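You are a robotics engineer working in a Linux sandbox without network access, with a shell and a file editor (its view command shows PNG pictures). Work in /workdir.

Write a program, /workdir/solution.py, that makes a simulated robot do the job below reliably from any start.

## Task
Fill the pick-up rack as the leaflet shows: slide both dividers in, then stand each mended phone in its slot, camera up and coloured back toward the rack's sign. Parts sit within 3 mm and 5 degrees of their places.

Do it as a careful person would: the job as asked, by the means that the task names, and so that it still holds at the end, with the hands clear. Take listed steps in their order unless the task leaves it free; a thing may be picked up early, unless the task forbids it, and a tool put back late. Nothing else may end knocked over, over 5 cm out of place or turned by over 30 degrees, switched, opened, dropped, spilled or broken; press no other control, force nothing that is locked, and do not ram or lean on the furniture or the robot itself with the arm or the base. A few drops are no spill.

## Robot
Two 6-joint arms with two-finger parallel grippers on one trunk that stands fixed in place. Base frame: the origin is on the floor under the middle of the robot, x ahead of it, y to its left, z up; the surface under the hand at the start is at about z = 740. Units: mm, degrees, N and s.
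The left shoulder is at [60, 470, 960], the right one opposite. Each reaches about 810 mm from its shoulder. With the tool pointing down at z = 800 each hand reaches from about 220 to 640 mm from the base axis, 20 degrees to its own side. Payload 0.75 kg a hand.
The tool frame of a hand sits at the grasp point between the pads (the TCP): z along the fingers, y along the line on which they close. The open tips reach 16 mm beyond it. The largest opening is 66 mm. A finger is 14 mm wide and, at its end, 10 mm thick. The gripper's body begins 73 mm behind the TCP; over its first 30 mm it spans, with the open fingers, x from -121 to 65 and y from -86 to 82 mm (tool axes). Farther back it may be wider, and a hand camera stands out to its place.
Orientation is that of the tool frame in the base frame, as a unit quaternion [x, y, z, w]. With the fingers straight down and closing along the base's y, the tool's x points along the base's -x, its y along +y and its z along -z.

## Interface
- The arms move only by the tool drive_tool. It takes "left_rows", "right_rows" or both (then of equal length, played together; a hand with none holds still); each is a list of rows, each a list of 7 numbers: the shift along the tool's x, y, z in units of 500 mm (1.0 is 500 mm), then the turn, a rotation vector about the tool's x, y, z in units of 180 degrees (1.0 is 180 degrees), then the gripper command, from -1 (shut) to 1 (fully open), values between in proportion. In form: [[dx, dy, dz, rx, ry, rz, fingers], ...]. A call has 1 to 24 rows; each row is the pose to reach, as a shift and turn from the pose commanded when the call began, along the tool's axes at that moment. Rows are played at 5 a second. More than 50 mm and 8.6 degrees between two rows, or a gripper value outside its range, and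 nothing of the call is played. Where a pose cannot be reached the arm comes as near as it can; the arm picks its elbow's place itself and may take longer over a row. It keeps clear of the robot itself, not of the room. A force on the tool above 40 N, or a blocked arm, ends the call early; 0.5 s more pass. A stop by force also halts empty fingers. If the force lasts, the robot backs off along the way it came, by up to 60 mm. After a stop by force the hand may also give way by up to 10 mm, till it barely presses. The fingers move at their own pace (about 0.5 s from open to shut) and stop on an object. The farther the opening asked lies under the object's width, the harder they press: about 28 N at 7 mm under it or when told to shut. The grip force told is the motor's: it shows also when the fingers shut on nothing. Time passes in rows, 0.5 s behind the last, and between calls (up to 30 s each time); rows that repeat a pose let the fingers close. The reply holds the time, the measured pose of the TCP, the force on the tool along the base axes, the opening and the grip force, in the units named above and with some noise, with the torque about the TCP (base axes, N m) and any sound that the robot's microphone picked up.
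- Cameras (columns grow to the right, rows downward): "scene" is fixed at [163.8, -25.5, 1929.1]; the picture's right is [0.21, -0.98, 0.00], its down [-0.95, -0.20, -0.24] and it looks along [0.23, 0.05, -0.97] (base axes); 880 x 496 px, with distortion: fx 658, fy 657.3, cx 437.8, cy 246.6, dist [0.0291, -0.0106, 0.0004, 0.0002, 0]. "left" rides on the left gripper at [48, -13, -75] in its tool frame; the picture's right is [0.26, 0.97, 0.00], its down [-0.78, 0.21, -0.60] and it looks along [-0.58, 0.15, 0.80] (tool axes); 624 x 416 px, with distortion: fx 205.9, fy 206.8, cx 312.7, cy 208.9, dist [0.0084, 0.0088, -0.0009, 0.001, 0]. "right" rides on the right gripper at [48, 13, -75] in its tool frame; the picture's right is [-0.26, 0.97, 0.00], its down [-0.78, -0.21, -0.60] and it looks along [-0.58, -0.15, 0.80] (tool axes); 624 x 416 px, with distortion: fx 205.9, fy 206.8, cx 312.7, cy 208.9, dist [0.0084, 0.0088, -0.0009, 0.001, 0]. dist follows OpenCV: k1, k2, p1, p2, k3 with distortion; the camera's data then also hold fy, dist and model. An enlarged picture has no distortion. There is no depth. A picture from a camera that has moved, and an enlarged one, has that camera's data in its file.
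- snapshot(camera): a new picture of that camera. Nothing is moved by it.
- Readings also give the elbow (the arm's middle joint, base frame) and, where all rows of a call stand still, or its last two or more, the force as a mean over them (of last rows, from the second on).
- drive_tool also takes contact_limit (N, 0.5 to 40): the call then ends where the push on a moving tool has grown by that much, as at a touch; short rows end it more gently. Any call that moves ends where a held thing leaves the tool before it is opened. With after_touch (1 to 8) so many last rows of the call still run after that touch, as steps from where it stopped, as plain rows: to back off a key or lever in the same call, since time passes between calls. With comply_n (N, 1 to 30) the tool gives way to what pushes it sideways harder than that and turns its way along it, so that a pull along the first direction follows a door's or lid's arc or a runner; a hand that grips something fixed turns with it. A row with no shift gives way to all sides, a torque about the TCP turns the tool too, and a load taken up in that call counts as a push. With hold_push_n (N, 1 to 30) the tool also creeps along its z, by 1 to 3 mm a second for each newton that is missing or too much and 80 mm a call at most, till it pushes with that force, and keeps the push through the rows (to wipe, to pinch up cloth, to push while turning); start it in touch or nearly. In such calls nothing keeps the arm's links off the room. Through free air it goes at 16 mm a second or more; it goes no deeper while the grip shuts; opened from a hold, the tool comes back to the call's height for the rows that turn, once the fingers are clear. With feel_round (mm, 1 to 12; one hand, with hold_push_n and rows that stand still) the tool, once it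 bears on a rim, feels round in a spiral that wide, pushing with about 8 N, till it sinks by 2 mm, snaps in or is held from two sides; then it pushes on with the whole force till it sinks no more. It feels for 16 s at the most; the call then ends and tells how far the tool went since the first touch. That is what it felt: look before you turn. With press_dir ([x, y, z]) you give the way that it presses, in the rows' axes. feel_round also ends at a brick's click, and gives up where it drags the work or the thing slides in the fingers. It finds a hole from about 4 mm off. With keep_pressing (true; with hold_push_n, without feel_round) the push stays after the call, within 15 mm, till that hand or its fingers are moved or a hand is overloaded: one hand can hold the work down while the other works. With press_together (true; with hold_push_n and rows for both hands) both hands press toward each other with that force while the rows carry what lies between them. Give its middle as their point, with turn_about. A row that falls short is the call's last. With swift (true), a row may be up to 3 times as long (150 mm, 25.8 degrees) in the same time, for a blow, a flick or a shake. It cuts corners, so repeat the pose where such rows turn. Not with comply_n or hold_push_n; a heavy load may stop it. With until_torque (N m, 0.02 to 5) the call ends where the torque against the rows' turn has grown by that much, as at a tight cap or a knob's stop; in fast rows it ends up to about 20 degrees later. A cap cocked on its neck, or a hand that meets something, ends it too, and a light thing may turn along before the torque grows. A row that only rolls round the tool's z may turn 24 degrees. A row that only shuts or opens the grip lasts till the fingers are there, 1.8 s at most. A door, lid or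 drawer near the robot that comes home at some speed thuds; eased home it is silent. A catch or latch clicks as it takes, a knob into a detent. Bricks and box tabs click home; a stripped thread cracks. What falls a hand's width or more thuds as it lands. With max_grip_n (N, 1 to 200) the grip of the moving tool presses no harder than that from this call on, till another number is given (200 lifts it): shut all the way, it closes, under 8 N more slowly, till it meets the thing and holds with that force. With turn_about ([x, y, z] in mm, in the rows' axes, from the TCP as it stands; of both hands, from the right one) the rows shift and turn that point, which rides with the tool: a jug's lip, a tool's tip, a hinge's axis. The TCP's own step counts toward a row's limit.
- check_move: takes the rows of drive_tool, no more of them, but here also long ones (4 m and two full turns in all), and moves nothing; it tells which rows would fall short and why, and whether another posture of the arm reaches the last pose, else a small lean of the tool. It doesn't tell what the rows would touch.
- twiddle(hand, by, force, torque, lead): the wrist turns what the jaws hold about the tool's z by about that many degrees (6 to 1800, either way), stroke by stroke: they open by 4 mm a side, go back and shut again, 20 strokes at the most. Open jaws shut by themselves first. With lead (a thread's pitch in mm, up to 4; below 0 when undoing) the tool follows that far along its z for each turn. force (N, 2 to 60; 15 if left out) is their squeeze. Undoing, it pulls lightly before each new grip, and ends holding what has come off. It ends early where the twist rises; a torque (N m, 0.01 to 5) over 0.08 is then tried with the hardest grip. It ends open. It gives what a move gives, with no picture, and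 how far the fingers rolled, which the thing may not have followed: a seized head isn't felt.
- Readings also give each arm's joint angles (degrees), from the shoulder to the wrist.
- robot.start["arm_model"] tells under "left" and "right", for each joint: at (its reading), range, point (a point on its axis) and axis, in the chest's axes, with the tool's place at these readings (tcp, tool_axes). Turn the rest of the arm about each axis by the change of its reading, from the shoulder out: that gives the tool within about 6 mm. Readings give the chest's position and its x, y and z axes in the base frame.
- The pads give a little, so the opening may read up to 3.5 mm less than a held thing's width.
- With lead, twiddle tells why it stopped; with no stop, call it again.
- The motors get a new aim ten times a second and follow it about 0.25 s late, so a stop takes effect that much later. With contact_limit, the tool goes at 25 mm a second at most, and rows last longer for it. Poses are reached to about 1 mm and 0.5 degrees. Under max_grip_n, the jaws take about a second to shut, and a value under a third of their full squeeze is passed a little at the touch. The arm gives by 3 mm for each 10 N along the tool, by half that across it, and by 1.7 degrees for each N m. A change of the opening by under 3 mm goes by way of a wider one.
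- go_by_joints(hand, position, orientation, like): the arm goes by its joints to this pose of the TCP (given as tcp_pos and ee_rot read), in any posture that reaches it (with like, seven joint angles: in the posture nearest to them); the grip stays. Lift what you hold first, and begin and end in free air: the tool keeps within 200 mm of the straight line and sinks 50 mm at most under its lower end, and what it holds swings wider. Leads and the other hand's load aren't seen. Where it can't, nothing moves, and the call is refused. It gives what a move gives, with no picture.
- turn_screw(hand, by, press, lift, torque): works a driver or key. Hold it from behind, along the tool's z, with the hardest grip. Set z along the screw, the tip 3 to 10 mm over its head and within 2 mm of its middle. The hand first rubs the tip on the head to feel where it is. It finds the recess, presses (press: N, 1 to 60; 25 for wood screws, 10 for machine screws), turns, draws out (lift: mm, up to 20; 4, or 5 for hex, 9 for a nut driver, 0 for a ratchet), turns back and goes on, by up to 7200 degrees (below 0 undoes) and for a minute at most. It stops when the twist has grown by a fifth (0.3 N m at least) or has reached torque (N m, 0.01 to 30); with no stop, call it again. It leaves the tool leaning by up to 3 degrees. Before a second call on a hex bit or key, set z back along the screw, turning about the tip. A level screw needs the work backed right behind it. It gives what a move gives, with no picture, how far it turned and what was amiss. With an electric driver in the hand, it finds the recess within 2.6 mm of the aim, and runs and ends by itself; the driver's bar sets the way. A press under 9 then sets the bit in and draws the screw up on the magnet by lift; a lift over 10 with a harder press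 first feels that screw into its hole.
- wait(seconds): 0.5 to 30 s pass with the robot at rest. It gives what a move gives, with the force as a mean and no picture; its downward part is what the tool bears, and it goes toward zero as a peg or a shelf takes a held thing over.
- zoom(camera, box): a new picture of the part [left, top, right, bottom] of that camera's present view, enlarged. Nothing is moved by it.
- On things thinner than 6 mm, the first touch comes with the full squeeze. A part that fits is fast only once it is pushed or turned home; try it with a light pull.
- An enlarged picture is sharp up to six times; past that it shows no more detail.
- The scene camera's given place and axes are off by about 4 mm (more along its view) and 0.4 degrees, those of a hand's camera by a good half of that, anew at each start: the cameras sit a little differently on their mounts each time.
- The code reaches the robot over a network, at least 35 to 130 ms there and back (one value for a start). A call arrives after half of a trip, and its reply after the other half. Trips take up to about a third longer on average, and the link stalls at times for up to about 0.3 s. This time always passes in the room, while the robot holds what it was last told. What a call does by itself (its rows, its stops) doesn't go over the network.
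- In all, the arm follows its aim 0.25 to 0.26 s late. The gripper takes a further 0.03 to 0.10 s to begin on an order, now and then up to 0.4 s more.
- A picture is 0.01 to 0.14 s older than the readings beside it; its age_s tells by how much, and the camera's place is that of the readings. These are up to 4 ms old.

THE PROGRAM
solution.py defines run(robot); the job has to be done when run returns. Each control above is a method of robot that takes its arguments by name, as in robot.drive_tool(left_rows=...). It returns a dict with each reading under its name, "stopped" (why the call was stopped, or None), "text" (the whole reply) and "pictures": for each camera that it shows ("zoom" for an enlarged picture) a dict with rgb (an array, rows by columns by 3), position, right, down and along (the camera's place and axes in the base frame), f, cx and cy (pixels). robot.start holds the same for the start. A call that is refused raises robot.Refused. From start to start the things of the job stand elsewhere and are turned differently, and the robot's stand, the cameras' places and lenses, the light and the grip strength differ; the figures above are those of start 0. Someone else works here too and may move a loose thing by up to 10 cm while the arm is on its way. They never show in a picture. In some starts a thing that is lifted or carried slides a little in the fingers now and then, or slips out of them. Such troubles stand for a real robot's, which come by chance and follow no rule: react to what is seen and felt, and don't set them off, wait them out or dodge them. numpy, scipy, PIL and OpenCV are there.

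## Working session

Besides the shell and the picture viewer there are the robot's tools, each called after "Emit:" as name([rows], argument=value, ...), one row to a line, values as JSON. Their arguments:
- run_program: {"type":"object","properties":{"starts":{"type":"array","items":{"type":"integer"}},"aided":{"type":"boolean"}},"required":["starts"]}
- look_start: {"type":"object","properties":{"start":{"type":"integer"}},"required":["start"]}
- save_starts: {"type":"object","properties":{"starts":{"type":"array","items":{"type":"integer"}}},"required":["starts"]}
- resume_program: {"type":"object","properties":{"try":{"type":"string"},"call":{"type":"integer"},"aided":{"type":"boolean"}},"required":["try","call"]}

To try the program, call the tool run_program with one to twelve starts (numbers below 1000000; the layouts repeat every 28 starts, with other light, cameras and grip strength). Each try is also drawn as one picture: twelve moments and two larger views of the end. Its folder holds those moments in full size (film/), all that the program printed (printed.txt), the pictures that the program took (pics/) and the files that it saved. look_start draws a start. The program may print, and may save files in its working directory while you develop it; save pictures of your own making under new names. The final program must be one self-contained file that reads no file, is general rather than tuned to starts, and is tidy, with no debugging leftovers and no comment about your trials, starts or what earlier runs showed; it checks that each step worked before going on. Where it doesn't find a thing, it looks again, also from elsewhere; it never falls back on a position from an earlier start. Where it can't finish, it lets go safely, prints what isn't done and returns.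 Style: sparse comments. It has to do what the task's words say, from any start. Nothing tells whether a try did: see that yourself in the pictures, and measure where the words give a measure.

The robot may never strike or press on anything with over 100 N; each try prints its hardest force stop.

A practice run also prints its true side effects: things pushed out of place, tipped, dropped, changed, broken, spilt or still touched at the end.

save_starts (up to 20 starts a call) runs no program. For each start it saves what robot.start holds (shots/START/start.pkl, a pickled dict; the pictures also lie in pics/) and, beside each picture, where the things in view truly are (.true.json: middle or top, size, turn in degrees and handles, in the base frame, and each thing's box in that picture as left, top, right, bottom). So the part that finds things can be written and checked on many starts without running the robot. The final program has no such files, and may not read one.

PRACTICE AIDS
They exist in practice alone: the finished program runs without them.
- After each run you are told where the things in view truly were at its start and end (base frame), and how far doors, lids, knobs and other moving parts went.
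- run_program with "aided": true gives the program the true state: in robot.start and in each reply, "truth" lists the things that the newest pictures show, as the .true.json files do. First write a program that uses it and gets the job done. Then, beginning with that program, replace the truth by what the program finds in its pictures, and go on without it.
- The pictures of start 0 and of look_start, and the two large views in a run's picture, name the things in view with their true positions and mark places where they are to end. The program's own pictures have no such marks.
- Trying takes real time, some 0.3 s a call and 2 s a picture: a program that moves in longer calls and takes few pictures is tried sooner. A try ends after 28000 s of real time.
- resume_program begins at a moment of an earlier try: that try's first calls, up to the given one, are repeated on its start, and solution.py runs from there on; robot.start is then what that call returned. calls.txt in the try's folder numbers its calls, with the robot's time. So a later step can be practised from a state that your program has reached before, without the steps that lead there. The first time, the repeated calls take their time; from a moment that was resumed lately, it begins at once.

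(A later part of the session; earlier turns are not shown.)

```bash
cd /workdir/dev; cat p4_vision.py p5_scene.py
```

```text
# ---------------------------------------------------------------- fitting solids to pictures

DRAWS = np.random.default_rng(0).normal(size=(2500, 6))


def tone(rgb):
    """Two colour differences and the brightness, all logarithmic."""
    r, g, b = np.moveaxis(np.log(np.asarray(rgb, np.float32) + 12), -1, 0)
    return np.stack([(r - g) * 0.707, (r + g - 2 * b) * 0.408, (r + g + b) / 3], -1)


def unlike(tones, reference):
    """How far tones lie from a reference tone. On strong colours hue counts most and shade least."""
    strength = np.hypot(*reference[:2])
    light = (tones[..., 2] - reference[2]) / (0.35 + 0.9 * strength)
    light = np.maximum(light, -0.45 * light)
    if strength < 0.13:
        return np.sqrt((((tones - reference)[..., :2] / 0.1) ** 2).sum(-1) + light ** 2)
    a, b = reference[:2] / strength
    along = np.maximum(tones[..., 0] * a + tones[..., 1] * b, 0)
    hue = (tones[..., 1] * a - tones[..., 0] * b) / (0.045 + 0.16 * along)
    return np.sqrt(hue ** 2 + (np.log((along + 0.06) / (strength + 0.06)) / 0.5) ** 2 + light ** 2)


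class View:
    """A picture without distortion. Poses called M are in the camera's frame."""

    def __init__(self, picture, gain=np.float32(1)):
        self.f, self.c = picture["f"], np.array([picture["cx"], picture["cy"]])
        U, _, V = np.linalg.svd(np.c_[picture["right"], picture["down"], picture["along"]])
        self.told = self.T = pose(U @ V, picture["position"])
        self.image = picture["rgb"].astype(np.float32) * gain
        self.size = np.array(self.image.shape[1::-1])
        self.blockers, self.camera, self.q = [], None, None

    def project(self, points):
        return self.pixels(apply(inv(self.T), points))

    def pixels(self, P):
        return self.c + self.f * P[..., :2] / np.maximum(P[..., 2:], 1e-3)

    def rays(self, u):
        return np.concatenate([(u - self.c) / self.f, np.ones(u.shape[:-1] + (1,))], -1)

    def inside(self, u, margin):
        return ((u >= margin) & (u <= self.size - 1 - margin)).all(-1)

    def sample(self, u, image=None):
        u = u.astype(np.float32)
        return cv2.remap(self.image if image is None else image, u[..., 0], u[..., 1], cv2.INTER_LINEAR,
                         borderMode=cv2.BORDER_REPLICATE)

    def hidden(self, P):
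        out = np.zeros(P.shape[:-1], bool)
        for solid, M in self.blockers:
            out |= hit(solid, M, P)[0] < 1
        return out

    def edge_points(self, solid, M, spacing):
        """Visible points on edges: on the solid, in the picture, their normals there, and which are outline."""
        E = solid.edges
        facing = ((E[:, 2:4] * (inv(M)[:3, 3] - E[:, :1])).sum(-1) > 0).sum(1)
        shown = (facing == 1) | ((facing == 2) & ((E[:, 2] * E[:, 3]).sum(1) < 0.8))
        E, rim = E[shown], facing[shown] == 1
        length = np.linalg.norm(self.pixels(apply(M, E[:, 0])) - self.pixels(apply(M, E[:, 1])), axis=1)
        ends = np.r_[0, np.cumsum(np.clip(length / spacing, 1e-3, 80))]
        at = np.arange(0.5, ends[-1])
        i = np.searchsorted(ends, at) - 1
        X = E[i, 0] + ((at - ends[i]) / np.diff(ends)[i])[:, None] * (E[i, 1] - E[i, 0])
        P = apply(M, X)
        u = self.pixels(P)
        keep = (P[:, 2] > 20) & self.inside(u, 4) & ~self.hidden(P)
        if len(solid.pieces) > 1:
            keep &= hit(solid, M, P)[0] > 1 - 0.6 / np.linalg.norm(P, axis=1)
        along = unit(self.pixels(apply(M, X + 0.1 * unit(E[i, 1] - E[i, 0]))) - u)
        n = np.c_[-along[:, 1], along[:, 0]]
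        inward = self.pixels(apply(M, X + 0.01 * (E[i, 4] - X))) - u
        n[(n * inward).sum(1) > 0] *= -1
        return X[keep], u[keep], n[keep], rim[i][keep]

    def profiles(self, u, n, offsets, blur):
        image = cv2.GaussianBlur(self.image, (0, 0), blur)
        line = u[:, None] + offsets[:, None] * n[:, None]
        side = np.c_[n[:, 1], -n[:, 0]][:, None]
        return sum(self.sample(line + k * side, image) for k in (-2, 0, 2)) / 3

    def slopes(self, M, X, n):
        """Pixels that edge points move along their normals, for each mm and degree of the solid."""
        P = apply(M, X)
        z = P[:, 2:]
        g = self.f * np.c_[n / z, -(n * P[:, :2]).sum(1, keepdims=True) / z ** 2] @ M[:3, :3]
        return np.c_[g, np.radians(np.cross(X, g))]

    def colour_of(self, solid, M):
        X = solid.points[np.random.default_rng(0).integers(len(solid.points), size=(400, 3))].mean(1)
        P = apply(M, X)
        u = self.pixels(P)
        u = u[self.inside(u, 0) & ~self.hidden(P)]
        return np.median(self.sample(u[None])[0], 0) if len(u) else np.zeros(3)


def hit(solid, M, rays):
    back = inv(M)
    depth, face = solid.cast(back[:3, 3], rays.reshape(-1, 3) @ back[:3, :3].T)
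    return depth.reshape(rays.shape[:-1]), face.reshape(rays.shape[:-1])


class Edges:
    """Points on a solid's edges, with a score for each offset at which the edge might truly lie."""

    def __init__(self, view, X, u, n, scores, step):
        self.view, self.X, self.u, self.n, self.scores, self.step = view, X, u, n, scores, step
        self.reach = scores.shape[1] // 2

    def search(self, M, root):
        """The best pose out of many drawn from the spread root."""
        J = self.view.slopes(M, self.X, self.n) @ root / self.step
        rows = np.arange(len(J))
        centre, spread = np.zeros(6), np.eye(6) * 1.2
        for _ in range(6):
            blur = np.clip(0.15 * np.sqrt(((J @ spread) ** 2).sum(1).mean()), 0.7, 3)
            scores = np.pad(gaussian_filter1d(self.scores.clip(0) ** 2, blur, axis=1) * blur, ((0, 0), (1, 1)))
            trial = centre + DRAWS @ spread.T
            at = np.clip(np.rint(trial @ J.T).astype(int) + self.reach + 1, 0, scores.shape[1] - 1)
            best = trial[np.argsort(0.001 * (trial ** 2).sum(1) - scores[rows, at].mean(1))[:40]]
            centre, spread = best[:10].mean(0), np.linalg.cholesky(np.cov(best.T) * 1.5 + 1e-4 * np.eye(6))
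        return M @ twist(root @ best[0])

    def settle(self, M, guess, root, wide):
        a, b, c = self.scores[:, :-2], self.scores[:, 1:-1], self.scores[:, 2:]
        weight = np.where((b > a) & (b >= c) & (b > 0.25), b, 0) ** 3
        place = np.arange(1 - self.reach, self.reach) + np.clip((a - c) / np.minimum(a - 2 * b + c, -1e-6), -1, 1) / 2
        prior = np.linalg.inv(root @ root.T)
        for sigma in np.geomspace(wide, 0.8, 8) * self.step:
            now = ((self.view.pixels(apply(M, self.X)) - self.u) * self.n).sum(1)
            error = place * self.step - now[:, None]
            w = weight * np.exp(-0.5 * (error / sigma) ** 2)
            total = w.sum(1)
            self.found = total / (total + 0.05)
            J = self.view.slopes(M, self.X, self.n)
            trust = self.found / (2 * self.step) ** 2
            self.information = J.T @ (J * trust[:, None])
            pull = J.T @ (trust * (w * error).sum(1) / (total + 1e-9)) - prior @ untwist(inv(guess) @ M)
            M = M @ twist(np.linalg.solve(self.information + prior, pull))
        return M


def outline_edges(view, solid, M, colour, step, reach):
    X, u, n, rim = view.edge_points(solid, M, 6)
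    if rim.sum() < 12:
        return None
    beside = view.rays(u[:, None] + np.array([-2.5, 2.5])[:, None] * step * n[:, None])
    keep = rim | ((hit(solid, M, beside)[1] >= 0).all(1) & (len(solid.pieces) == 1))
    X, u, n, rim = X[keep], u[keep], n[keep], rim[keep]
    real = view.profiles(u, n, np.arange(-reach - 3, reach + 4) * step, 0.6 * step)
    far = unlike(tone(real), tone(colour))
    within, beyond = (far[:, :-6] + far[:, 1:-5]) / 2, (far[:, 5:-1] + far[:, 6:]) / 2
    brighter = real[:, 4:-2].sum(2) > real[:, 2:-4].sum(2)
    fitting = np.where(rim[:, None],
                       0.7 + 0.7 * (beyond - within) / (beyond + within + 0.3) - 0.15 * np.clip(within - 1.5, 0, 3),
                       0.95 - 0.25 * np.clip(np.maximum(within, beyond) - 1.5, 0, 3) - 0.35 * brighter)
    change = np.linalg.norm(real[:, 4:-2] - real[:, 2:-4], axis=2)
    level = real[:, 3:-3].mean(2).min(1, keepdims=True) * 0.05 + 4
    peak = change / maximum_filter1d(change + 1e-3, 5, axis=1)
    scores = peak * change / (change + level) * gaussian_filter1d(fitting.clip(0.2, 1), 1.0, axis=1)
    return Edges(view, X, u, n, scores, step)


def face_shades(solid):
    normal, offset = solid.planes[:, :3], -solid.planes[:, 3]
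    outer = ((abs(normal[:, 0]) > 0.99) & (offset > 128)) | ((abs(normal[:, 1]) > 0.99) & (offset > 57))
    _, first, kind = np.unique(np.c_[np.round(normal * 2.4) + 0.0, outer], axis=0, return_index=True,
                               return_inverse=True)
    up = normal[first, 2]
    return kind.ravel(), np.where(up > 0.85, 1, np.where(up > 0.2, 0.78, np.where(outer[first], 0.66, 0.52)))


RACK_KIND, RACK_SHADE = face_shades(RACK)


def rack_edges(view, M, step, reach, learn):
    """The rack's edges lie close together, so whole rendered profiles are matched."""
    X, u, n, _ = view.edge_points(RACK, M, 7)
    half, none = 4, len(RACK_SHADE)
    rays = view.rays(u[:, None] + np.arange(-3 * half - 1, 3 * half + 2)[:, None] / 3 * step * n[:, None])
    depth, face = hit(RACK, M, rays)
    keep = ~view.hidden(rays[:, ::13] * np.minimum(depth[:, ::13, None], 2000)).any(1)
    if keep.sum() < 20:
        return None
    X, u, n, face = X[keep], u[keep], n[keep], face[keep]
    kind = np.where(face < 0, none, RACK_KIND[face])
    real = view.profiles(u, n, np.arange(-half - reach, half + reach + 1) * step, 0.55 * step)
    middle, coarse = real[:, reach:reach + 2 * half + 1], kind[:, 1::3]
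    colours = np.r_[RACK_SHADE, 0][:, None] ** [1, 1, 1.6] * np.percentile(middle[coarse < none], 80, axis=0)
    for k in range(none * learn):
        pure = (kind[:, :-2:3] == k) & (coarse == k) & (kind[:, 2::3] == k)
        if pure.sum() > 15:
            colours[k] = np.median(middle[pure], 0)
    behind = np.where(coarse[:, :1] == none, real[:, 0], real[:, -1])
    model = np.where((kind == none)[..., None], behind[:, None], colours[kind])
    model = np.diff(gaussian_filter1d(model, 2.4, axis=1, mode="nearest")[:, 1::3], axis=1)
    model *= np.hanning(2 * half + 4)[2:-2, None] ** 0.5
    windows = np.lib.stride_tricks.sliding_window_view(np.diff(real, axis=1), 2 * half, axis=1)
    size = np.sqrt((model ** 2).sum((1, 2)))[:, None]
    scores = np.einsum("nsck,nkc->ns", windows, model) / (size + 3)
    scores /= np.sqrt((windows ** 2).sum((2, 3)) + (0.6 * size) ** 2 + 16)
    keep = size[:, 0] > 7
    return Edges(view, X[keep], u[keep], n[keep], scores[keep], step) if keep.sum() >= 20 else None


Fit = namedtuple("Fit", "M quality information")


def spread(*parts):
    """Root of the sum of spreads, each given as (frame within the solid's frame, six deviations)."""
    total = np.zeros((6, 6))
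    for T, deviations in parts:
        R = T[:3, :3]
        A = np.block([[R, np.radians(np.cross(T[:3, 3], R.T).T)], [np.zeros((3, 3)), R]]) * deviations
        total += A @ A.T
    return np.linalg.cholesky(total)


def fit_outline(view, solid, guess, root, colour):
    X, _, n, _ = view.edge_points(solid, guess, 12)
    span = 2.8 * np.sqrt(((view.slopes(guess, X, n) @ root) ** 2).sum(1).max(initial=0))
    first = np.clip(span / 25, 1.5, 3)
    M = guess
    for step, reach in (first, int(np.clip(span / first, 6, 35))), (1.5, 7), (1, 5), (1, 3):
        edges = outline_edges(view, solid, M, colour, step, reach)
        if edges is None:
            return Fit(guess, 0.0, np.zeros((6, 6)))
        if M is guess:
            M = edges.settle(edges.search(M, root), guess, root, 1.5)
        else:
            M = edges.settle(M, guess, root, reach / 2)
        colour = view.colour_of(solid, M) if solid is PHONE else colour
    return Fit(M, edges.found.mean(), edges.information)


def turn_onto_rack(view, M, widest):
    """Turns the camera so that the rack's edges meet those in the picture best."""
    _, u, n, _ = view.edge_points(RACK, M, 9)
    if len(u) < 20:
        return M
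    face = hit(RACK, M, view.rays(u[:, None] + np.array([-4, 4])[:, None] * n[:, None]))[1]
    contrast = np.diff(np.where(face < 0, 0.3, RACK_SHADE[RACK_KIND[face]]))[:, 0]
    grey = np.log(cv2.GaussianBlur(view.image[..., 0], (0, 0), 2.5) + 20)
    slope = np.dstack([cv2.Sobel(grey, cv2.CV_32F, 1, 0), cv2.Sobel(grey, cv2.CV_32F, 0, 1)]) / 8
    slope /= np.linalg.norm(slope, axis=2, keepdims=True) + 0.015
    rays = view.rays(u)
    axis = unit(rays.mean(0))
    across = unit(np.cross([0, 1, 0], axis))
    axes = np.array([across, np.cross(axis, across)])
    steps = np.arange(-widest, widest, max(np.degrees(3 / view.f), widest / 30))
    grid = np.stack(np.meshgrid(steps, steps), -1).reshape(-1, 2)
    best = -np.inf, np.eye(3)
    for roll in np.arange(-int(widest / 1.5), int(widest / 1.5) + 1) * 1.5:
        P = rays @ rot(axis * roll).T
        moves = np.array([view.pixels(P @ rot(a).T) - view.pixels(P @ rot(-a).T) for a in axes]) / 2
        U = view.pixels(P).astype(np.float32) + np.tensordot(grid, moves, 1).astype(np.float32)
        score = (np.einsum("gnk,nk->gn", view.sample(U, slope), n.astype(np.float32)) * view.inside(U, 0)) @ contrast
        if score.max() > best[0]:
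            best = score.max(), rot(grid[score.argmax()] @ axes) @ rot(axis * roll)
    return pose(best[1]) @ M


def fit_rack(view, guess, root, widest=0):
    M = turn_onto_rack(view, guess, widest) if widest else guess
    for step, reach, learn in (2.5, 6, False), (1.6, 5, False), (1, 5, True), (1, 3, True):
        edges = rack_edges(view, M, step, reach, learn)
        if edges is None:
            return Fit(guess, 0.0, np.zeros((6, 6)))
        M = edges.settle(M, guess, root, reach * 0.6)
    return Fit(M, edges.found.mean(), edges.information)


# ---------------------------------------------------------------- searching the table

AREA = box(200, 830, -640, 640, TABLE, TABLE)
CELL, LEVEL = 2.5, TABLE + 15


class TopView:
    """A picture laid flat on the table; rows run along x and columns along y."""

    def __init__(self, view):
        self.view, self.corner = view, AREA[0, :2]
        cells = np.indices(((AREA[-1] - AREA[0])[:2] / CELL).astype(int)).transpose(1, 2, 0)
        self.points = np.dstack([self.corner + cells * CELL, np.full(cells.shape[:2], LEVEL)])
        P = apply(inv(view.T), self.points)
        u = view.pixels(P)
        self.seen = view.inside(u, 0) & (P[..., 2] > 0) & ~view.hidden(P)
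        self.image = view.sample(u, cv2.GaussianBlur(view.image, (0, 0), 0.6))
        self.tones = tone(self.image)

    def white_balance(self):
        """The gains that give the table its usual colour."""
        green = self.seen & (self.tones[..., 0] < -0.08) & (abs(self.tones[..., 1]) < 0.35)
        return (COLOURS["table"] / np.median(self.image[green], 0)).astype(np.float32)

    def likeness(self, name):
        return np.where(self.seen, 1 / (1 + (unlike(self.tones, tone(COLOURS[name])) / 0.9) ** 2), 0)

    def cells(self, points):
        eye = self.view.T[:3, 3]
        flat = eye + (points - eye) * ((LEVEL - eye[2]) / (points[..., 2:] - eye[2]))
        return (flat[..., :2] - self.corner) / CELL

    def shape(self, points, size=None, origin=(0, 0)):
        hull = cv2.convexHull(np.rint((self.cells(points) - origin)[:, ::-1] * 16).astype(np.int32))
        mask = np.zeros(size or self.seen.shape, np.uint8)
        return cv2.fillConvexPoly(mask, hull, 255, cv2.LINE_AA, 4).astype(np.float32) / 255

    def match(self, likeness, solid, stances, count, near=None):
        """Poses at which the solid's outline is filled with a colour that its surroundings lack."""
        middle = np.array([480.0, -150.0]) if near is None else near
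        centre, low = (middle - self.corner) / CELL, np.zeros(2, int)
        reach = int(abs(self.cells(apply(shift(*middle) @ np.array(stances), solid.points)) - centre).max()) + 5
        if near is not None:
            low = np.maximum(centre - reach - 10, 0).astype(int)
            likeness = likeness[low[0]:low[0] + 2 * reach + 20, low[1]:low[1] + 2 * reach + 20]
        size = [next_fast_len(n + reach, True) for n in likeness.shape]
        spectrum = rfft2(np.float32(likeness), size)
        scores = []
        for stance in stances:
            inner = self.shape(apply(shift(*middle) @ stance, solid.points), (2 * reach + 1,) * 2, centre - reach)
            ring = cv2.dilate(inner, cv2.getStructuringElement(cv2.MORPH_ELLIPSE, (7, 7))) - inner
            kernel = rfft2((inner / inner.sum() - ring / ring.sum())[::-1, ::-1], size)
            scores.append(irfft2(spectrum * kernel, size)[reach:, reach:][:likeness.shape[0], :likeness.shape[1]])
        best, which = np.max(scores, 0), np.argmax(scores, 0)
        if near is not None:
            best[np.hypot(*(np.indices(best.shape).T + low - centre).T) > 8] = -1
        found = []
        for _ in range(count):
            at = np.unravel_index(best.argmax(), best.shape)
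            found.append((best[at], shift(*(self.corner + (low + at) * CELL)) @ stances[which[at]]))
            outline = self.shape(apply(found[-1][1], solid.points), best.shape, low)
            best[cv2.dilate(outline, np.ones((13, 13))) > 0] = -1
        return found


def stances(height, step, span=360, R=np.eye(3)):
    return [pose(rz(yaw) @ R, (0, 0, height)) for yaw in np.arange(0, span, step)]


def face_of(view, M, side=1):
    """One face of a phone at two pixels to the mm, with its y down the rows."""
    y, x = np.mgrid[-60:60.1:0.5, -27:27.1:0.5]
    P = apply(M, np.dstack([x, y, np.full(x.shape, 3.9 * side)]))
    u = view.pixels(P)
    return view.sample(u), view.inside(u, 0) & ~view.hidden(P)


def camera_end(view, M):
    """Above zero where the lenses and the flash lie at the +y end."""
    face, seen = face_of(view, M)
    grey = cv2.GaussianBlur(np.log(face.mean(2) + 25), (0, 0), 1.0)
    marks = np.clip(abs(grey - cv2.GaussianBlur(grey, (0, 0), 5)) - 0.02, 0, 0.25) * seen
    return np.log((marks[-90:-8, 8:66].mean() + 0.001) / (marks[8:90, -66:-8].mean() + 0.001))


def plainness(view, M, side=1):
    """Near 1 on the smooth middle of a phone, near 0 on print."""
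    grey = np.log(face_of(view, M, side)[0][80:160, 14:-14].mean(2) + 25)
    return 1 / (1 + (np.mean(abs(cv2.GaussianBlur(grey, (0, 0), 2) - cv2.GaussianBlur(grey, (0, 0), 8))) / 0.02) ** 2)
```

```bash
cd /workdir/dev; cat p6_control.py p7_plan.py
```

```text
# ---------------------------------------------------------------- moving and looking


class Trouble(Exception):
    """A step did not work."""


class Lost(Trouble):
    """A held thing has left the hand."""


class Arm:
    """Joint angles q are as read; poses are true ones, as far as the calibration knows."""

    def __init__(self, side, start):
        self.side, self.errors = side, np.zeros(9)
        self.take(start)
        self.mount = self.lens = inv(forward(side, self.q)) @ View(start["pictures"][side]).told
        self.aim, self.opening = self.q.copy(), OPEN
        self.load = self.grasp = None
        self.friction = np.array([[0, 1.4, 0.25, 0, 0.1, 0], [0.15, 1.1, 0.55, 0.25, 0.35, 0.35]]).T
        self.doubt = np.array([np.diag([1.0, 0.03])] * 6)

    def take(self, reply):
        turn = Rotation.from_quat(reply[self.side + "_ee_rot"]).as_matrix()
        self.q = inverse(self.side, pose(turn, reply[self.side + "_tcp_pos"]))
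        self.width = reply[self.side + "_gripper_width"]

    def tool(self, q=None, errors=None):
        errors = self.errors if errors is None else errors
        T = forward(self.side, (self.q if q is None else q) + errors[..., :6])
        T[..., :3, 3] += errors[..., 6:]
        return T

    def joints(self, T):
        return inverse(self.side, shift(*-self.errors[6:]) @ T) - self.errors[:6]

    def load_pose(self):
        return self.tool() @ inv(self.grasp.G)

    def bones(self, q):
        elbow, wrist, T = links(self.side, q + self.errors[:6])
        chain = np.stack([(SHOULDER[self.side] + elbow) / 2, elbow, wrist, T[..., :3, 3] - 140 * T[..., :3, 2]], -2)
        return chain + self.errors[6:]

    def aims(self, path):
        """Commands that lead each joint by what its friction and sag will hold it back."""
        at, aim, way, out = self.q.copy(), self.aim.copy(), np.zeros(6), []
        for q in path:
            moves = abs(q - at) > 0.09
            way = np.where(moves, np.sign(q - at), way)
            aim = np.where(moves, q - self.friction[:, 0] + way * self.friction[:, 1], aim)
            at = np.where(moves, q, at)
            out.append(aim)
        return np.array(out), way

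    def learn_friction(self, before, way):
        for j in np.flatnonzero(way):
            self.doubt[j] += np.diag([0.01, 0.002]) * (1 + min(abs(self.q - before).max(), 30) / 3)
            h = np.array([1, -way[j]])
            surprise = self.q[j] - self.aim[j] - h @ self.friction[j]
            if abs(self.q[j] - before[j]) > 0.15 or surprise * way[j] < 0:
                gain = self.doubt[j] @ h / (h @ self.doubt[j] @ h + 0.03)
                self.friction[j] += gain * surprise
                self.friction[j, 1] = np.clip(self.friction[j, 1], 0, 2.2)
                self.doubt[j] -= np.outer(gain, h @ self.doubt[j])


def row_lengths(side, path):
    """How many rows at full speed each leg of a path of joint angles takes."""
    T = forward(side, path)
    cosine = (np.einsum("nij,nij->n", T[1:, :3, :3], T[:-1, :3, :3]) - 1) / 2
    return np.max([np.linalg.norm(np.diff(T[:, :3, 3], axis=0), axis=1) / 47,
                   np.degrees(np.arccos(cosine.clip(-1, 1))) / 8.2, abs(np.diff(path, axis=0)).max(1) / 12], 0)


def subdivide(path, step):
    return np.vstack([path[:1]] + [np.linspace(a, b, int(abs(b - a).max() / step) + 2)[1:]
                                   for a, b in zip(path[:-1], path[1:])])


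class Calibration:
    """Joint zeros, base shifts and the scene camera's mount, fitted to sightings of things at rest."""

    SLICES = {"left": slice(0, 9), "right": slice(9, 18), "scene": slice(18, 24)}
    PRIOR = np.array(([1, 0.5, 0.5, 3, 2, 3, 3, 3, 3] * 2) + [4, 4, 6, 0.4, 0.4, 0.4]) ** -2.0

    def __init__(self, arms):
        self.arms, self.values, self.marks = arms, np.zeros(24), []

    def camera(self, view, values=None):
        values = self.values[None, self.SLICES[view.camera]] if values is None else values
        if view.camera == "scene":
            return view.told @ np.array([twist(v) for v in values])
        return self.arms[view.camera].tool(view.q, values) @ self.arms[view.camera].lens

    def add(self, thing, view, fit):
        if thing.mark is None:
            thing.mark = SimpleNamespace(pose=view.T @ fit.M, level=thing.solid is RACK, sightings=[])
            self.marks.append(thing.mark)
        far = view.camera == "scene"
        own = [0.2] * 3 + [0.05] * 3 if thing.solid is RACK else [0.3] * 3 + ([4, 4, 0.3] if far else [0.7, 1.2, 0.2])
        root = spread((inv(fit.M), [0.5, 0.5, 5, 0.03, 0.03, 0.03] if far else [0.8] * 3 + [0.2] * 3), (np.eye(4), own))
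        weight = inv(root @ root.T + 4 * inv(fit.information + 1e-3 * np.eye(6)))
        where = SimpleNamespace(camera=view.camera, told=view.told, q=view.q)
        thing.mark.sightings.append((where, fit.M, weight))

    def solve(self):
        marks = [m for m in self.marks if len(m.sightings) > 1]
        for tolerance in 1e4, 300, 40, 20, 20:
            H = np.diag(np.r_[self.PRIOR, np.zeros(6 * len(marks))])
            pull = np.r_[-self.PRIOR * self.values, np.zeros(6 * len(marks))]
            for k, mark in enumerate(marks):
                own = np.arange(24 + 6 * k, 30 + 6 * k)
                if mark.level:
                    flat = pose(rz(heading(mark.pose)), [*mark.pose[:2, 3], TABLE])
                    H[own[2:5], own[2:5]] += 30
                    pull[own[2:5]] += 30 * untwist(inv(mark.pose) @ flat)[2:5]
                for view, M, weight in mark.sightings:
                    part = np.arange(24)[self.SLICES[view.camera]]
                    trials = self.values[part] + np.vstack([0 * part, 0.01 * np.eye(len(part))])
                    D = inv(mark.pose) @ self.camera(view, trials) @ M
                    r = np.c_[D[:, :3, 3], Rotation.from_matrix(D[:, :3, :3]).as_rotvec(degrees=True)]
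                    J, index = np.c_[(r[1:] - r[0]).T / 0.01, -np.eye(6)], np.r_[part, own]
                    weight = weight / (1 + r[0] @ weight @ r[0] / tolerance)
                    H[np.ix_(index, index)] += J.T @ weight @ J
                    pull[index] -= J.T @ weight @ r[0]
            step = np.linalg.solve(H, pull)
            self.values += step[:24]
            for mark, d in zip(marks, step[24:].reshape(-1, 6)):
                mark.pose = mark.pose @ twist(d)
        for side, arm in self.arms.items():
            arm.errors = self.values[self.SLICES[side]].copy()


class Rig:
    """The robot's arms and cameras."""

    def __init__(self, robot):
        self.robot = robot
        self.arms = {side: Arm(side, robot.start) for side in SIDES}
        self.left, self.right = self.arms.values()
        self.calibration = Calibration(self.arms)
        self.cameras = {name: View(picture) for name, picture in robot.start["pictures"].items()}
        self.gain = np.float32(1)

    def send(self, arm, aims, **options):
        base = inv(forward(arm.side, arm.aim))
        fingers = float(np.clip(2 * arm.opening / OPEN - 1, -1, 1))
        rows = [[*(untwist(base @ T) / ([500] * 3 + [180] * 3)).tolist(), fingers] for T in forward(arm.side, aims)]
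        try:
            reply = self.robot.drive_tool(**{arm.side + "_rows": rows}, **options)
        except self.robot.Refused as refusal:
            raise Trouble(f"a move was refused: {refusal}")
        for each in self.arms.values():
            each.take(reply)
        arm.aim = aims[-1].copy()
        if reply["stopped"]:
            arm.aim = arm.q - arm.friction[:, 0]
            arm.doubt[:, 0, 0] += 1
        if arm.load and abs(arm.width - arm.grasp.width + 1) > min(5, arm.grasp.width / 2):
            raise Lost(f"the {arm.load.name} has left the {arm.side} hand")
        return reply["stopped"]

    def drive(self, arm, path, speed=1.0, **options):
        """Follows joint angles, easing in and out. Returns why it was stopped, if so."""
        before = arm.q.copy()
        fine = subdivide(np.vstack([arm.q, path]), 0.4)
        aims, way = arm.aims(fine[1:])
        done = np.cumsum(row_lengths(arm.side, fine))
        asked = np.cumsum(row_lengths(arm.side, np.vstack([arm.aim, aims])))
        picks, i = [], -1
        while i < len(aims) - 1:
            at, led = (done[i], asked[i]) if picks else (0, 0)
            step = min(speed, 0.35 + 0.8 * at, 0.12 + 0.55 * (done[-1] - at))
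            i = max(i + 1, min(np.searchsorted(done, at + step), np.searchsorted(asked, led + 1)) - 1)
            picks.append(i)
        for chunk in np.array_split(picks, (len(picks) - 1) // 21 + 1):
            stopped = self.send(arm, aims[chunk], **options)
            if stopped:
                return stopped
        if not options:
            arm.learn_friction(before, way)
        return None

    def line(self, arm, T, speed=0.5, **options):
        start = arm.tool()
        count = int(max(np.divide(apart(start, T), (5, 2)))) + 1
        path = arm.joints(np.array([between(start, T, (k + 1) / count) for k in range(count)]))
        if (path < LOWEST - [5, 5, 8, 5, 8, 5]).any() or (path > HIGHEST + [5, 3, 8, 5, 4, 5]).any() or \
                abs(np.diff(path, axis=0, prepend=arm.q[None])).max() > 40:
            raise Trouble(f"the {arm.side} arm cannot get there in a straight line")
        return self.drive(arm, path, speed, **options)

    def settle(self, arm, T, points, tolerance=0.9, speed=0.5):
        """Goes to a pose, till these points of the tool lie within the tolerance across the tool."""
        for _ in range(6):
            off = apply(inv(T) @ arm.tool(), points) - points
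            if np.linalg.norm(off * [1, 1, 0.5], axis=1).max() < tolerance:
                break
            if self.line(arm, T, speed):
                raise Trouble(f"the {arm.side} arm was stopped")

    def grip(self, arm, opening):
        if opening != arm.opening:
            arm.opening = opening
            self.send(arm, np.array([arm.aim] * 2))

    def zoom(self, camera, points, margin=12):
        """An enlarged picture of these points."""
        full, arm = self.cameras[camera], self.arms.get(camera)
        if arm:
            full.T = arm.tool() @ arm.mount
        u = np.clip(full.project(points), 0, full.size)
        middle = (u.max(0) + u.min(0)) / 2
        half = np.maximum((u.max(0) - u.min(0)) / 2 + margin, full.size / 12)
        corners = np.r_[np.maximum(middle - half, 0), np.minimum(middle + half, full.size)]
        picture = self.robot.zoom(camera=camera, box=[int(c) for c in corners])["pictures"]["zoom"]
        view = View(picture, np.float32(1) if arm else self.gain)
        view.camera = camera
        if arm:
            view.q = arm.q = inverse(camera, view.told @ inv(arm.mount))
            view.blockers = [(fingers_solid(arm.width, 1.5), inv(arm.lens))]
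        view.T = self.calibration.camera(view)[0]
        return view


# ---------------------------------------------------------------- grasps and paths

Grasp = namedtuple("Grasp", "G width opening cost")
STANDOFF, BONE = 60.0, 42.0


def flat_grasp(angle, x, y, flip, cost=0.0):
    """Across a phone's thickness, with the fingertips at x, y; angle 0 comes from the camera end."""
    return Grasp(pose(rz(angle) @ rx(90) @ rz(flip), (x, y, 0)) @ shift(-PAD_X, 0, -TIP), 8.0, 32.0, cost)


def edge_grasp(angle, y, flip, cost=0.0):
    """Across a phone's width; angle 0 comes from the camera end, 90 from the back."""
    return Grasp(pose(rx(90 + angle) @ rz(90 + flip), (0, y, 0)) @ shift(-PAD_X, 0, 9 - TIP), 59.0, OPEN, cost)


RELAYS = [flat_grasp(angle, x, y, flip, cost) for flip in (0, 180) for angle, x, y, cost in (
    (180, 0, -20, 0.5), (150, -3, -24, 1), (-150, 3, -24, 1), (180, 0, -36, 1.5), (0, 0, 26, 2),
    (90, 0, -30, 1), (-90, 0, -30, 1), (90, 0, 0, 0), (-90, 0, 0, 0), (90, 0, 32, 2), (-90, 0, 32, 2))]
FINALS = [flat_grasp(angle, -0.25 * angle, y, flip, abs(angle) / 10 + cost) for angle in range(-50, 51, 10)
          for y, cost in ((38, 0), (47, 3)) for flip in (0, 180)]
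FINALS += [edge_grasp(angle, 46, flip, 9 + abs(angle) / 10) for angle in range(-40, 41, 10) for flip in (0, 180)]
DIVIDER_GRASPS = [Grasp(pose(rx(180 + angle) @ rz(90 + flip), (0, 21, 83 + abs(angle) / 10)) @ shift(-PAD_X, 0, -TIP),
                        3.0, 26.0, abs(angle) / 10) for angle in range(-40, 41, 10) for flip in (0, 180)]


def hand_gap(solid, T, opening, spare=8):
    """Room between a solid and a hand at these poses; the hand's body is given more to spare."""
    hand = hand_model(round(opening))
    return np.minimum(solid.distance(apply(T, hand.fingers)).min(-1),
                      solid.distance(apply(T, hand.body)).min(-1) - spare)


def backed(T, distances):
    return T @ np.array([shift(z=-d) for d in distances])


MEETINGS = {}


def meeting_cost(giver, taker):
    """Infinite where two hands have no room on one phone."""
    key = giver.G.tobytes(), taker.G.tobytes()
    if key not in MEETINGS:
        gap = min(hand_gap(hand_model(round(a.opening)).solid, backed(inv(a.G) @ b.G, (0, 30, 60)), b.opening).min()
                  for a, b in ((giver, taker), (taker, giver)))
        MEETINGS[key] = 6 + taker.cost + max(14 - gap, 0) / 2 if gap > 6 else np.inf
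    return MEETINGS[key]


def relay(side, grasp, finals):
    """The cheapest grasps, in turn from hand to hand, that end with a final one in the right hand."""
    chains = [(0.0, [grasp])]
    for count in range(4):
        if (side == "left") == (count % 2 == 0):
            ends = [(cost + meeting_cost(chain[-1], final) + extra, chain[1:] + [final])
                    for cost, chain in chains for final, extra in finals]
            best = min(ends, key=lambda end: end[0], default=(np.inf, None))
            if best[0] < np.inf or count > 1:
                return best
        chains = [min(((cost + meeting_cost(chain[-1], step), chain + [step]) for cost, chain in chains),
                      key=lambda c: c[0], default=(np.inf, None)) for step in RELAYS]
        chains = [c for c in chains if c[0] < np.inf]
    return np.inf, None


def bone_points(bones):
    share = np.linspace(0, 1, 8)[:, None]
    return (bones[..., :-1, None, :] * (1 - share) + bones[..., 1:, None, :] * share).reshape(*bones.shape[:-2], -1, 3)


def arm_pieces(arm, q=None, opening=None):
    q = arm.q if q is None else q
    ball = box(-1, 1, -1, 1, -1, 1) * 0.8 * BONE
    bones = arm.bones(q)
    hand = hand_model(round(arm.width if opening is None else opening))
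    return [apply(arm.tool(q), piece) for piece in hand.solid.corners] + \
        [np.vstack([a + ball, b + ball]) for a, b in zip(bones[:-1], bones[1:])]


def arm_gap(world, arm, q, opening, grasp=None, load=None):
    T = arm.tool(q)
    gap = np.minimum(hand_gap(world, T, opening), world.distance(bone_points(arm.bones(q))).min(-1) - BONE)
    if load:
        gap = np.minimum(gap, world.distance(apply(T @ inv(grasp.G), load.hull_points)).min(-1))
    return gap


def duration(a, b):
    return (abs(b - a) / [5, 5, 6, 9, 8, 9]).max(-1) + 0.02 * abs(b - a).sum(-1)


def find_path(world, arm, goal, safe_area, rng, margin=25):
    """Joint angles from where the arm is to the goal, clear of the world. A load keeps over the safe area."""
    def gaps(q):
        return arm_gap(world, arm, q, max(arm.width, arm.opening), arm.grasp, arm.load)

    ends = np.array([arm.q, goal])
    end_gaps, end_poses = gaps(ends), arm.tool(ends)
    nodes = list(ends)
    for T in end_poses:
        out = unit((T[:3, 3] - SHOULDER[arm.side]) * [1, 1, 0])
        for up, back, pitch in product((0, 45, 100, 170), (0, 60, 140), (0, 15, 35)):
            nodes.append(arm.joints(pose(rot(np.cross(out, [0, 0, pitch])) @ T[:3, :3],
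                                         T[:3, 3] - back * out + [0, 0, up])))
    nodes = np.array(nodes)
    pairs = nodes[rng.integers(len(nodes), size=(2, 80))]
    nodes = np.vstack([nodes, pairs[0] + rng.random((80, 6)) * (pairs[1] - pairs[0])])

    def clear(q):
        T = arm.tool(q)
        away = np.linalg.norm(T[:, None, :3, 3] - end_poses[:, :3, 3], axis=2) + abs(q[:, None] - ends).max(2)
        return gaps(q) > np.minimum(margin, (np.minimum(end_gaps - 1.5, 0.7 * end_gaps) + 0.1 * away).min(1))

    nodes = nodes[np.isfinite(strain(nodes)) | (np.arange(len(nodes)) < 2)]
    nodes = nodes[clear(nodes) | (np.arange(len(nodes)) < 2)]
    cost = duration(nodes[:, None], nodes) + 1
    checked = set()
    while len(checked) < 400:
        length, previous = dijkstra(cost, indices=1, return_predecessors=True)
        if not np.isfinite(length[0]):
            break
        route = [0]
        while route[-1] != 1:
            route.append(previous[route[-1]])
        fresh = [leg for leg in map(frozenset, zip(route, route[1:])) if leg not in checked]
        if not fresh:
            return nodes[route[1:]]
        checked.add(fresh[0])
        i, j = fresh[0]
        q = subdivide(nodes[[i, j]], 1.5)
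        if not (clear(q[::5]).all() and clear(q).all()):
            cost[i, j] = cost[j, i] = np.inf
        elif arm.load:
            at = (arm.tool(q) @ inv(arm.grasp.G))[:, :3, 3]
            cost[i, j] = cost[j, i] = cost[i, j] * (1 + safe_area.distance(at).clip(0).mean() / 20)
    raise Trouble(f"no clear way for the {arm.side} arm")
```

```bash
cd /workdir/dev; cat dv.py data.py mont.py t8.py t11.py; cat ../solution.py | head -120; ls ../ ../runs ../shots ../shots/0
```

```text
from S import *
from data import *
from mont import mont
import time
np.set_printoptions(suppress=True,linewidth=200,precision=2)
def nominal(h):
    return twist(np.array([48,-12.8,-75,-31.14,-23.99,72.42]) if h=='left' else np.array([48,12.8,-75,-25.67,-33.42,100.78]))
def handview(e,h,w=66):
    v=View(pic(e)); v.read=v.told@inv(nominal(h))
    v.blockers=[(fingers_solid(w,3),inv(nominal(h)))]
    return v
def draw(view,items,k=1.5,im=None):
    if im is None: im=cv2.resize(view.image[:,:,::-1].astype(np.uint8),None,fx=k,fy=k,interpolation=cv2.INTER_CUBIC)
    for solid,M,col in items:
        X,u,n,_=view.edge_points(solid,M,4)
        for p in u: cv2.circle(im,tuple(((p+.5)*k*8-4).astype(int).tolist()),7,col,-1,cv2.LINE_AA,3)
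    return im
def truth_rack(tr):
    t=[t for t in tr if t['name']=='pick-up rack'][0]; return pose(rz(t['yaw']),[*t['centre'][:2],740])
def truth_phone(tr,c):
    t=[t for t in tr if t['name']==c+' mended phone'][0]; return pose(rz(t['yaw']),t['centre']),t['tilt']
import pickle,glob,numpy as np
def logs(pat):
    for d in sorted(glob.glob(f'/workdir/runs/{pat}/log.pkl')):
        yield d.split('/')[-2],pickle.load(open(d,'rb'))
def pic(e): 
    P=e['reply']['pictures']; return P.get('zoom') or list(P.values())[0]
import sys,cv2,numpy as np
def mont(files,out,cols=2,w=880):
    ims=[]
    for f in files:
        im=cv2.imread(f) if isinstance(f,str) else f
        im=cv2.resize(im,(w,int(im.shape[0]*w/im.shape[1])),interpolation=cv2.INTER_AREA)
        if isinstance(f,str): cv2.putText(im,f.split('/')[-1][:-4],(5,16),0,.55,(0,0,255),1)
        ims.append(im)
    h=max(i.shape[0] for i in ims)
    ims=[np.vstack([i,np.zeros((h-i.shape[0],w,3),np.uint8)]) for i in ims]
    while len(ims)%cols: ims.append(np.zeros_like(ims[0]))
    cv2.imwrite(out,np.vstack([np.hstack(ims[i:i+cols]) for i in range(0,len(ims),cols)]))
if __name__=='__main__':
    mont(sys.argv[3:],'/workdir/pics/m.png',int(sys.argv[1]),int(sys.argv[2]))
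from dv import *
import json,glob
def truth(s):
    T={}
    for f in sorted(glob.glob(f'/workdir/shots/{s}/pics/*.true.json')):
        for t in json.load(open(f))['things']: T[t['name'],tuple(t.get('centre',()))]=t
    return list(T.values())
Grasp=namedtuple('Grasp','G width opening name')
def flat(angle,x,y,flip):
    R=rz(angle)@rx(90)@rz(flip); return Grasp(pose(R,[x,y,0])@shift(-PAD_X,0,-TIP),8,16,f'T{angle}/{flip}')
def edge(angle,y,flip,bite=9):
    R=rx(angle)@rx(90)@rz(90+flip); return Grasp(pose(R,[0,y,0])@shift(-PAD_X,0,bite-TIP),59,66,f'W{angle}/{flip}')
FIN=[flat(a,-np.sign(a)*8*(abs(a)>20),37,f) for a in range(-50,51,10) for f in(0,180)]+[edge(a,42,f) for a in range(-50,51,10) for f in(0,180)]
FLOOR=(42,24,6)
def slot(r,c): return pose(rx(90),[SLOT_X[c],SLOT_Y[r],FLOOR[r]+62.5])
if __name__=='__main__':
  for s in range(14):
    RK=truth_rack(truth(s)); line=''
    for r in range(3):
        for c in range(3):
            others=[apply(RK@slot(i,j),box(-29.5,29.5,-62.5,62.5,-4,4)) for i in range(r+1) for j in range(3) if (i,j)<(r,c)]
            W=Solid(others+[apply(RK,box(-129,129,-58,58,0,50)),apply(RK,prism([(-58,0),(-58,57),(24,108),(58,108),(58,0)],-129,129))])
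            best={}
            for g in FIN:
                T=np.array([RK@shift(z=dz)@slot(r,c)@g.G for dz in(0,STEPS[r]-FLOOR[r]+6)])
                q=inverse('right',T); H=hand_model(g.opening)
                cf,cb=W.distance(apply(T,H.fingers)).min(),W.distance(apply(T,H.body)).min()
                d=np.linalg.norm(T[:,:3,3]-HAND*T[:,:3,2]-SHOULDER['right'],axis=1).max()
                q[:,2]=np.maximum(q[:,2],60)
                if cf<4 or cb<8 or not np.isfinite(strain(q)).all(): continue
                key=(max(d,570),abs(int(g.name[1:].split('/')[0])))
                if g.name[0] not in best or key<best[g.name[0]][0]: best[g.name[0]]=(key,g.name,d)
            t=best.get('T'); w=best.get('W')
            line+=' | %s %.0f'%(t[1],t[2])+(' %s %.0f'%(w[1],w[2]) if t[2]>585 and w else '') if t and (t[2]>570 or t[0][1]>0) else ' | -' if t else ' | none'
    print(s,RK[:2,3],round(heading(RK)),line)
from dv import *
ims=[]; cols={}
for n,l in logs('00[56]*'):
    tr=l[0]['reply']['truth']; p=pic([e for e in l if e['tag']=='all'][0]); t0=time.time()
    g=TopView(View(p)).white_balance(); v=View(p,g); top=TopView(v); s=''
    for c in sum(LEAFLET,()):
        P,tilt=truth_phone(tr,c); cand=top.match(top.likeness(c),PHONE,stances(754,10,180),3); cols.setdefault(c,[]).append(v.colour_of(PHONE,inv(v.T)@P))
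        k=np.argmin([apart(P,T)[0] for _,T in cand]); d=apart(P,cand[k][1])[0]
        s+=' %s%s %.2f/%.2f'%(c[:3],'' if k==0 and d<22 else '(!%d %.0f)'%(k,d),cand[k][0],cand[1 if k==0 else 0][0])
    RK=truth_rack(tr); sc,T=top.match(top.likeness('rack'),RACK,stances(740,10,180),1)[0]; sc,T=top.match(top.likeness('rack'),RACK,stances(740,4),1,T[:2,3])[0]
    s+='\n    rack %.2f %.0f %.0f'%(sc,*apart(T,RK))
    D=[pose(rz(t['yaw']),[*t['centre'][:2],744]) for t in tr if t['name']=='rack divider']
    cols.setdefault('div',[]).append(v.colour_of(DIVIDER,inv(v.T)@D[0])); cols.setdefault('rack',[]).append(v.colour_of(RACK,inv(v.T)@RK))
    L=top.likeness('divider')
    for sc,T in top.match(L,DIVIDER,stances(744,10),4):
        s2,T=top.match(L,DIVIDER,stances(744,5),1,T[:2,3])[0]
        s+=' | %.2f %.2f %.0f %.0f'%(sc,s2,*min(apart(T,d) for d in D))
    print(n,g,s,round(time.time()-t0,1))
    ims.append(np.clip(np.vstack([top.image[::-1,::-1,::-1],np.dstack([top.likeness(c) for c in('black','rack','divider')])[::-1,::-1]*255]),0,255).astype(np.uint8))
mont(ims[:8],'/workdir/pics/a.png',4,480)
for c,a in cols.items(): print(c,np.median(a,0).round(),tone(a).mean(0),tone(a).std(0))
import numpy as np, cv2, pickle, time
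from scipy.spatial.transform import Rotation as Rot

def rv(v): return Rot.from_rotvec(np.radians(v)).as_matrix()
def Rx(a): return rv([a,0,0])
def Ry(a): return rv([0,a,0])
def Rz(a): return rv([0,0,a])
def pose(R,p):
    T=np.eye(4); T[:3,:3]=R; T[:3,3]=p; return T
def inv(T):
    return pose(T[:3,:3].T, -T[:3,:3].T@T[:3,3])
def logR(R): return np.degrees(Rot.from_matrix(R).as_rotvec())
DOWN=Ry(180)
SH={'left':np.array([60,470,960.]),'right':np.array([60,-470,960.])}
L1,L2,L3,BEND=305.94,300.,199.7,11.31
def fk(h,q):
    s=1 if h=='right' else -1
    A=Rz(s*q[0]); e=SH[h]+A@Ry(q[1]+BEND)@[0,0,L1]
    F=A@Ry(q[1]+q[3]); w=e+F@[0,0,L2]
    R=F@Rz(s*q[4])@Ry(q[5])@Rz(s*q[6])
    return pose(R,w+R@[0,0,L3])
def ik(h,T,flip=False):
    s=1 if h=='right' else -1
    w=T[:3,3]-L3*T[:3,2]-SH[h]
    r=np.hypot(w[0],w[1]); d=np.linalg.norm(w)
    if d>L1+L2: return None
    q0=np.degrees(np.arctan2(w[1],w[0]))
    g=np.degrees(np.arccos((d*d-L1*L1-L2*L2)/(2*L1*L2)))
    a=np.degrees(np.arctan2(r,w[2])-np.arccos((d*d+L1*L1-L2*L2)/(2*L1*d)))
    q1=a-BEND; q3=g+BEND
    M=(Rz(q0)@Ry(q1+q3)).T@T[:3,:3]
    a,b,c=Rot.from_matrix(M).as_euler('ZYZ',degrees=True)
    if flip: a,b,c=(a+360)%360-180,-b,(c+360)%360-180
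    return np.array([s*q0,q1,0,q3,s*a,b,s*c])
class Bot:
    def __init__(s,robot):
        s.r=robot; s.last=robot.start; s.log=[]
        s.cmd={h:s.read(h) for h in SH}; s.g={h:1.0 for h in SH}
    def read(s,h):
        return pose(Rot.from_quat(s.last[h+'_ee_rot']).as_matrix(), s.last[h+'_tcp_pos'])
    def rep(s,h,tag=''):
        D=s.read(h); C=s.cmd[h]
        print(tag,h,'t',s.last['t'],'cmd',C[:3,3].round(1),'dp',(D[:3,3]-C[:3,3]).round(1),'dr',logR(D[:3,:3]@C[:3,:3].T).round(1),'F',s.last[h+'_wrist_force'],'w',s.last[h+'_gripper_width'],s.last[h+'_grip_force'],'q',s.last[h+'_joint angles'],s.last['stopped'])
    def joints(s,h,T,flip=False):
        q=ik(h,T,flip)
        kw={} if q is None else dict(like=[float(v) for v in q])
        s.last=s.r.go_by_joints(hand=h,position=T[:3,3].tolist(),orientation=Rot.from_matrix(T[:3,:3]).as_quat().tolist(),**kw)
        s.cmd[h]=T.copy()
    def move(s,h,T,g=None,step=30,turn=7,hold=0,**kw):
        if g is not None: s.g[h]=g
        A=s.cmd[h]; w=logR(A[:3,:3].T@T[:3,:3]); d=T[:3,3]-A[:3,3]
        n=int(max(1,np.ceil(np.linalg.norm(d)/step),np.ceil(np.linalg.norm(w)/turn)))
        P=[pose(A[:3,:3]@rv(w*k/n),A[:3,3]+d*k/n) for k in range(1,n+1)]+[T]*hold
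        for i in range(0,len(P),24):
            rows=[]
            for X in P[i:i+24]:
                D=inv(s.cmd[h])@X
                rows.append([*(D[:3,3]/500).tolist(),*(logR(D[:3,:3])/180).tolist(),s.g[h]])
            s.last=s.r.drive_tool(**{h+'_rows':rows},**kw)
            s.cmd[h]=P[i:i+24][-1].copy()
            if s.last['stopped']: break
        return s.last
    def keep(s,r,tag):
        s.log.append(dict(tag=tag,reply=r,last={k:v for k,v in s.last.items() if k!='pictures'},cmd=dict(s.cmd)))
    def snap(s,c,tag=''):
        r=s.r.snapshot(camera=c); s.keep(r,tag); return r['pictures'][c]
    def zoom(s,c,box,tag=''):
        r=s.r.zoom(camera=c,box=[int(b) for b in box]); s.keep(r,tag); return r['pictures']['zoom']
    def save(s):
        pickle.dump(s.log,open('log.pkl','wb'))
def proj(p,X):
    d=np.asarray(X,float)-p['position']
    z=d@p['along']
    return np.stack([p['cx']+p['f']*(d@p['right'])/z,p['cy']+p.get('fy',p['f'])*(d@p['down'])/z],-1)
def lookat(eye_dir_yaw,tilt,p):
    return pose(Rz(eye_dir_yaw)@Ry(180-tilt),p)
def run(robot):
    b=Bot(robot); t0=time.time(); rng=np.random.default_rng(1)
    PARK={'left':lookat(45,0,[290,700,1030]),'right':lookat(-45,0,[290,-700,1030])}
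    def go(h,T):
        for k in range(2):
            try: b.joints(h,T); return True
            except robot.Refused as e: print('refused',h,T[:3,3],e)
        return False
    def up(h,z=1000):
        T=b.cmd[h].copy(); 
        if T[2,3]<z-20:
            T[2,3]=z; T[:2,3]+=(SH[h]-T[:3,3])[:2]*.12; b.move(h,T,step=45)
    for h in SH: up(h,1030); go(h,PARK[h])
    sc=b.snap('scene','scene'); truth=b.log[-1]['reply']['truth']
    def sz(P,tag,cam='scene',p=sc,m=4):
        u=proj(p,P); lo=np.maximum(u.min(0)-m,0); hi=np.minimum(u.max(0)+m,p['rgb'].shape[1::-1])
        return b.zoom(cam,[*lo,*hi],tag)
    def rect(x0,x1,y0,y1,z=750): return [(x,y,z) for x in(x0,x1) for y in(y0,y1)]
    sz(rect(250,780,-560,480),'all')
    for y in (-400,-50,300): sz(rect(260,770,y-190,y+190),'tile')
    rack=[t for t in truth if t['name']=='pick-up rack'][0]; c=np.array(rack['centre']); RK=pose(Rz(rack['yaw']),c)
    corners=np.array([(x,y,z) for x in(-129,129) for y in(-58,58) for z in(-48,48)])@RK[:3,:3].T+c
    sz(corners,'rack')
    dv=[t for t in truth if t['name']=='rack divider']; dc=np.mean([t['centre'] for t in dv],0)
    sz(np.array(rect(-70,70,-70,70,0))+dc,'div')
    todo={'left':[],'right':[]}
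    for t in truth:
        if 'mended' not in t['name']: continue
        p=np.array(t['centre']); best=None
        for h in SH:
            for fl in(90,270):
                for tilt in range(0,46,5):
                    T=lookat(t['yaw']+fl,tilt,p); T[:3,3]-=T[:3,2]*65
                    q=ik(h,T)
                    if q is None or q[3]<30 or q[5]<15 or abs(q[6])>110: continue
                    if np.hypot(*(T[:2,3]-dc[:2]))<170 or np.hypot(*(T[:2,3]-c[:2]))<230: continue
                    cost=tilt+(h=='right')*15
                    if best is None or cost<best[0]: best=(cost,h,T)
        if best: todo[best[1]].append((t,best[2]))
    def cam_of(h):
        T=b.read(h); s=1 if h=='right' else -1; R=T[:3,:3]
        return dict(position=T[:3,3]+R@[48,13*s,-75],right=R@[-.26*s,.97,0],down=R@[-.78,-.21*s,-.6],along=R@[-.58,-.15*s,.8],f=206,cx=312,cy=208,rgb=np.zeros((416,624)))
    for h in SH:
        for t,T in todo[h]:
../:
dev
pics
runs
shots
solution.py
start0

../runs:
002_start0
003_start0
004_start0
005_start0
005_start2
005_start3
005_start4
006_start10
006_start11
006_start13
006_start5
006_start7
006_start8

../shots:
0
1
10
11
12
13
2
3
4
5
6
7
8
9

../shots/0:
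pics
start.pkl
```

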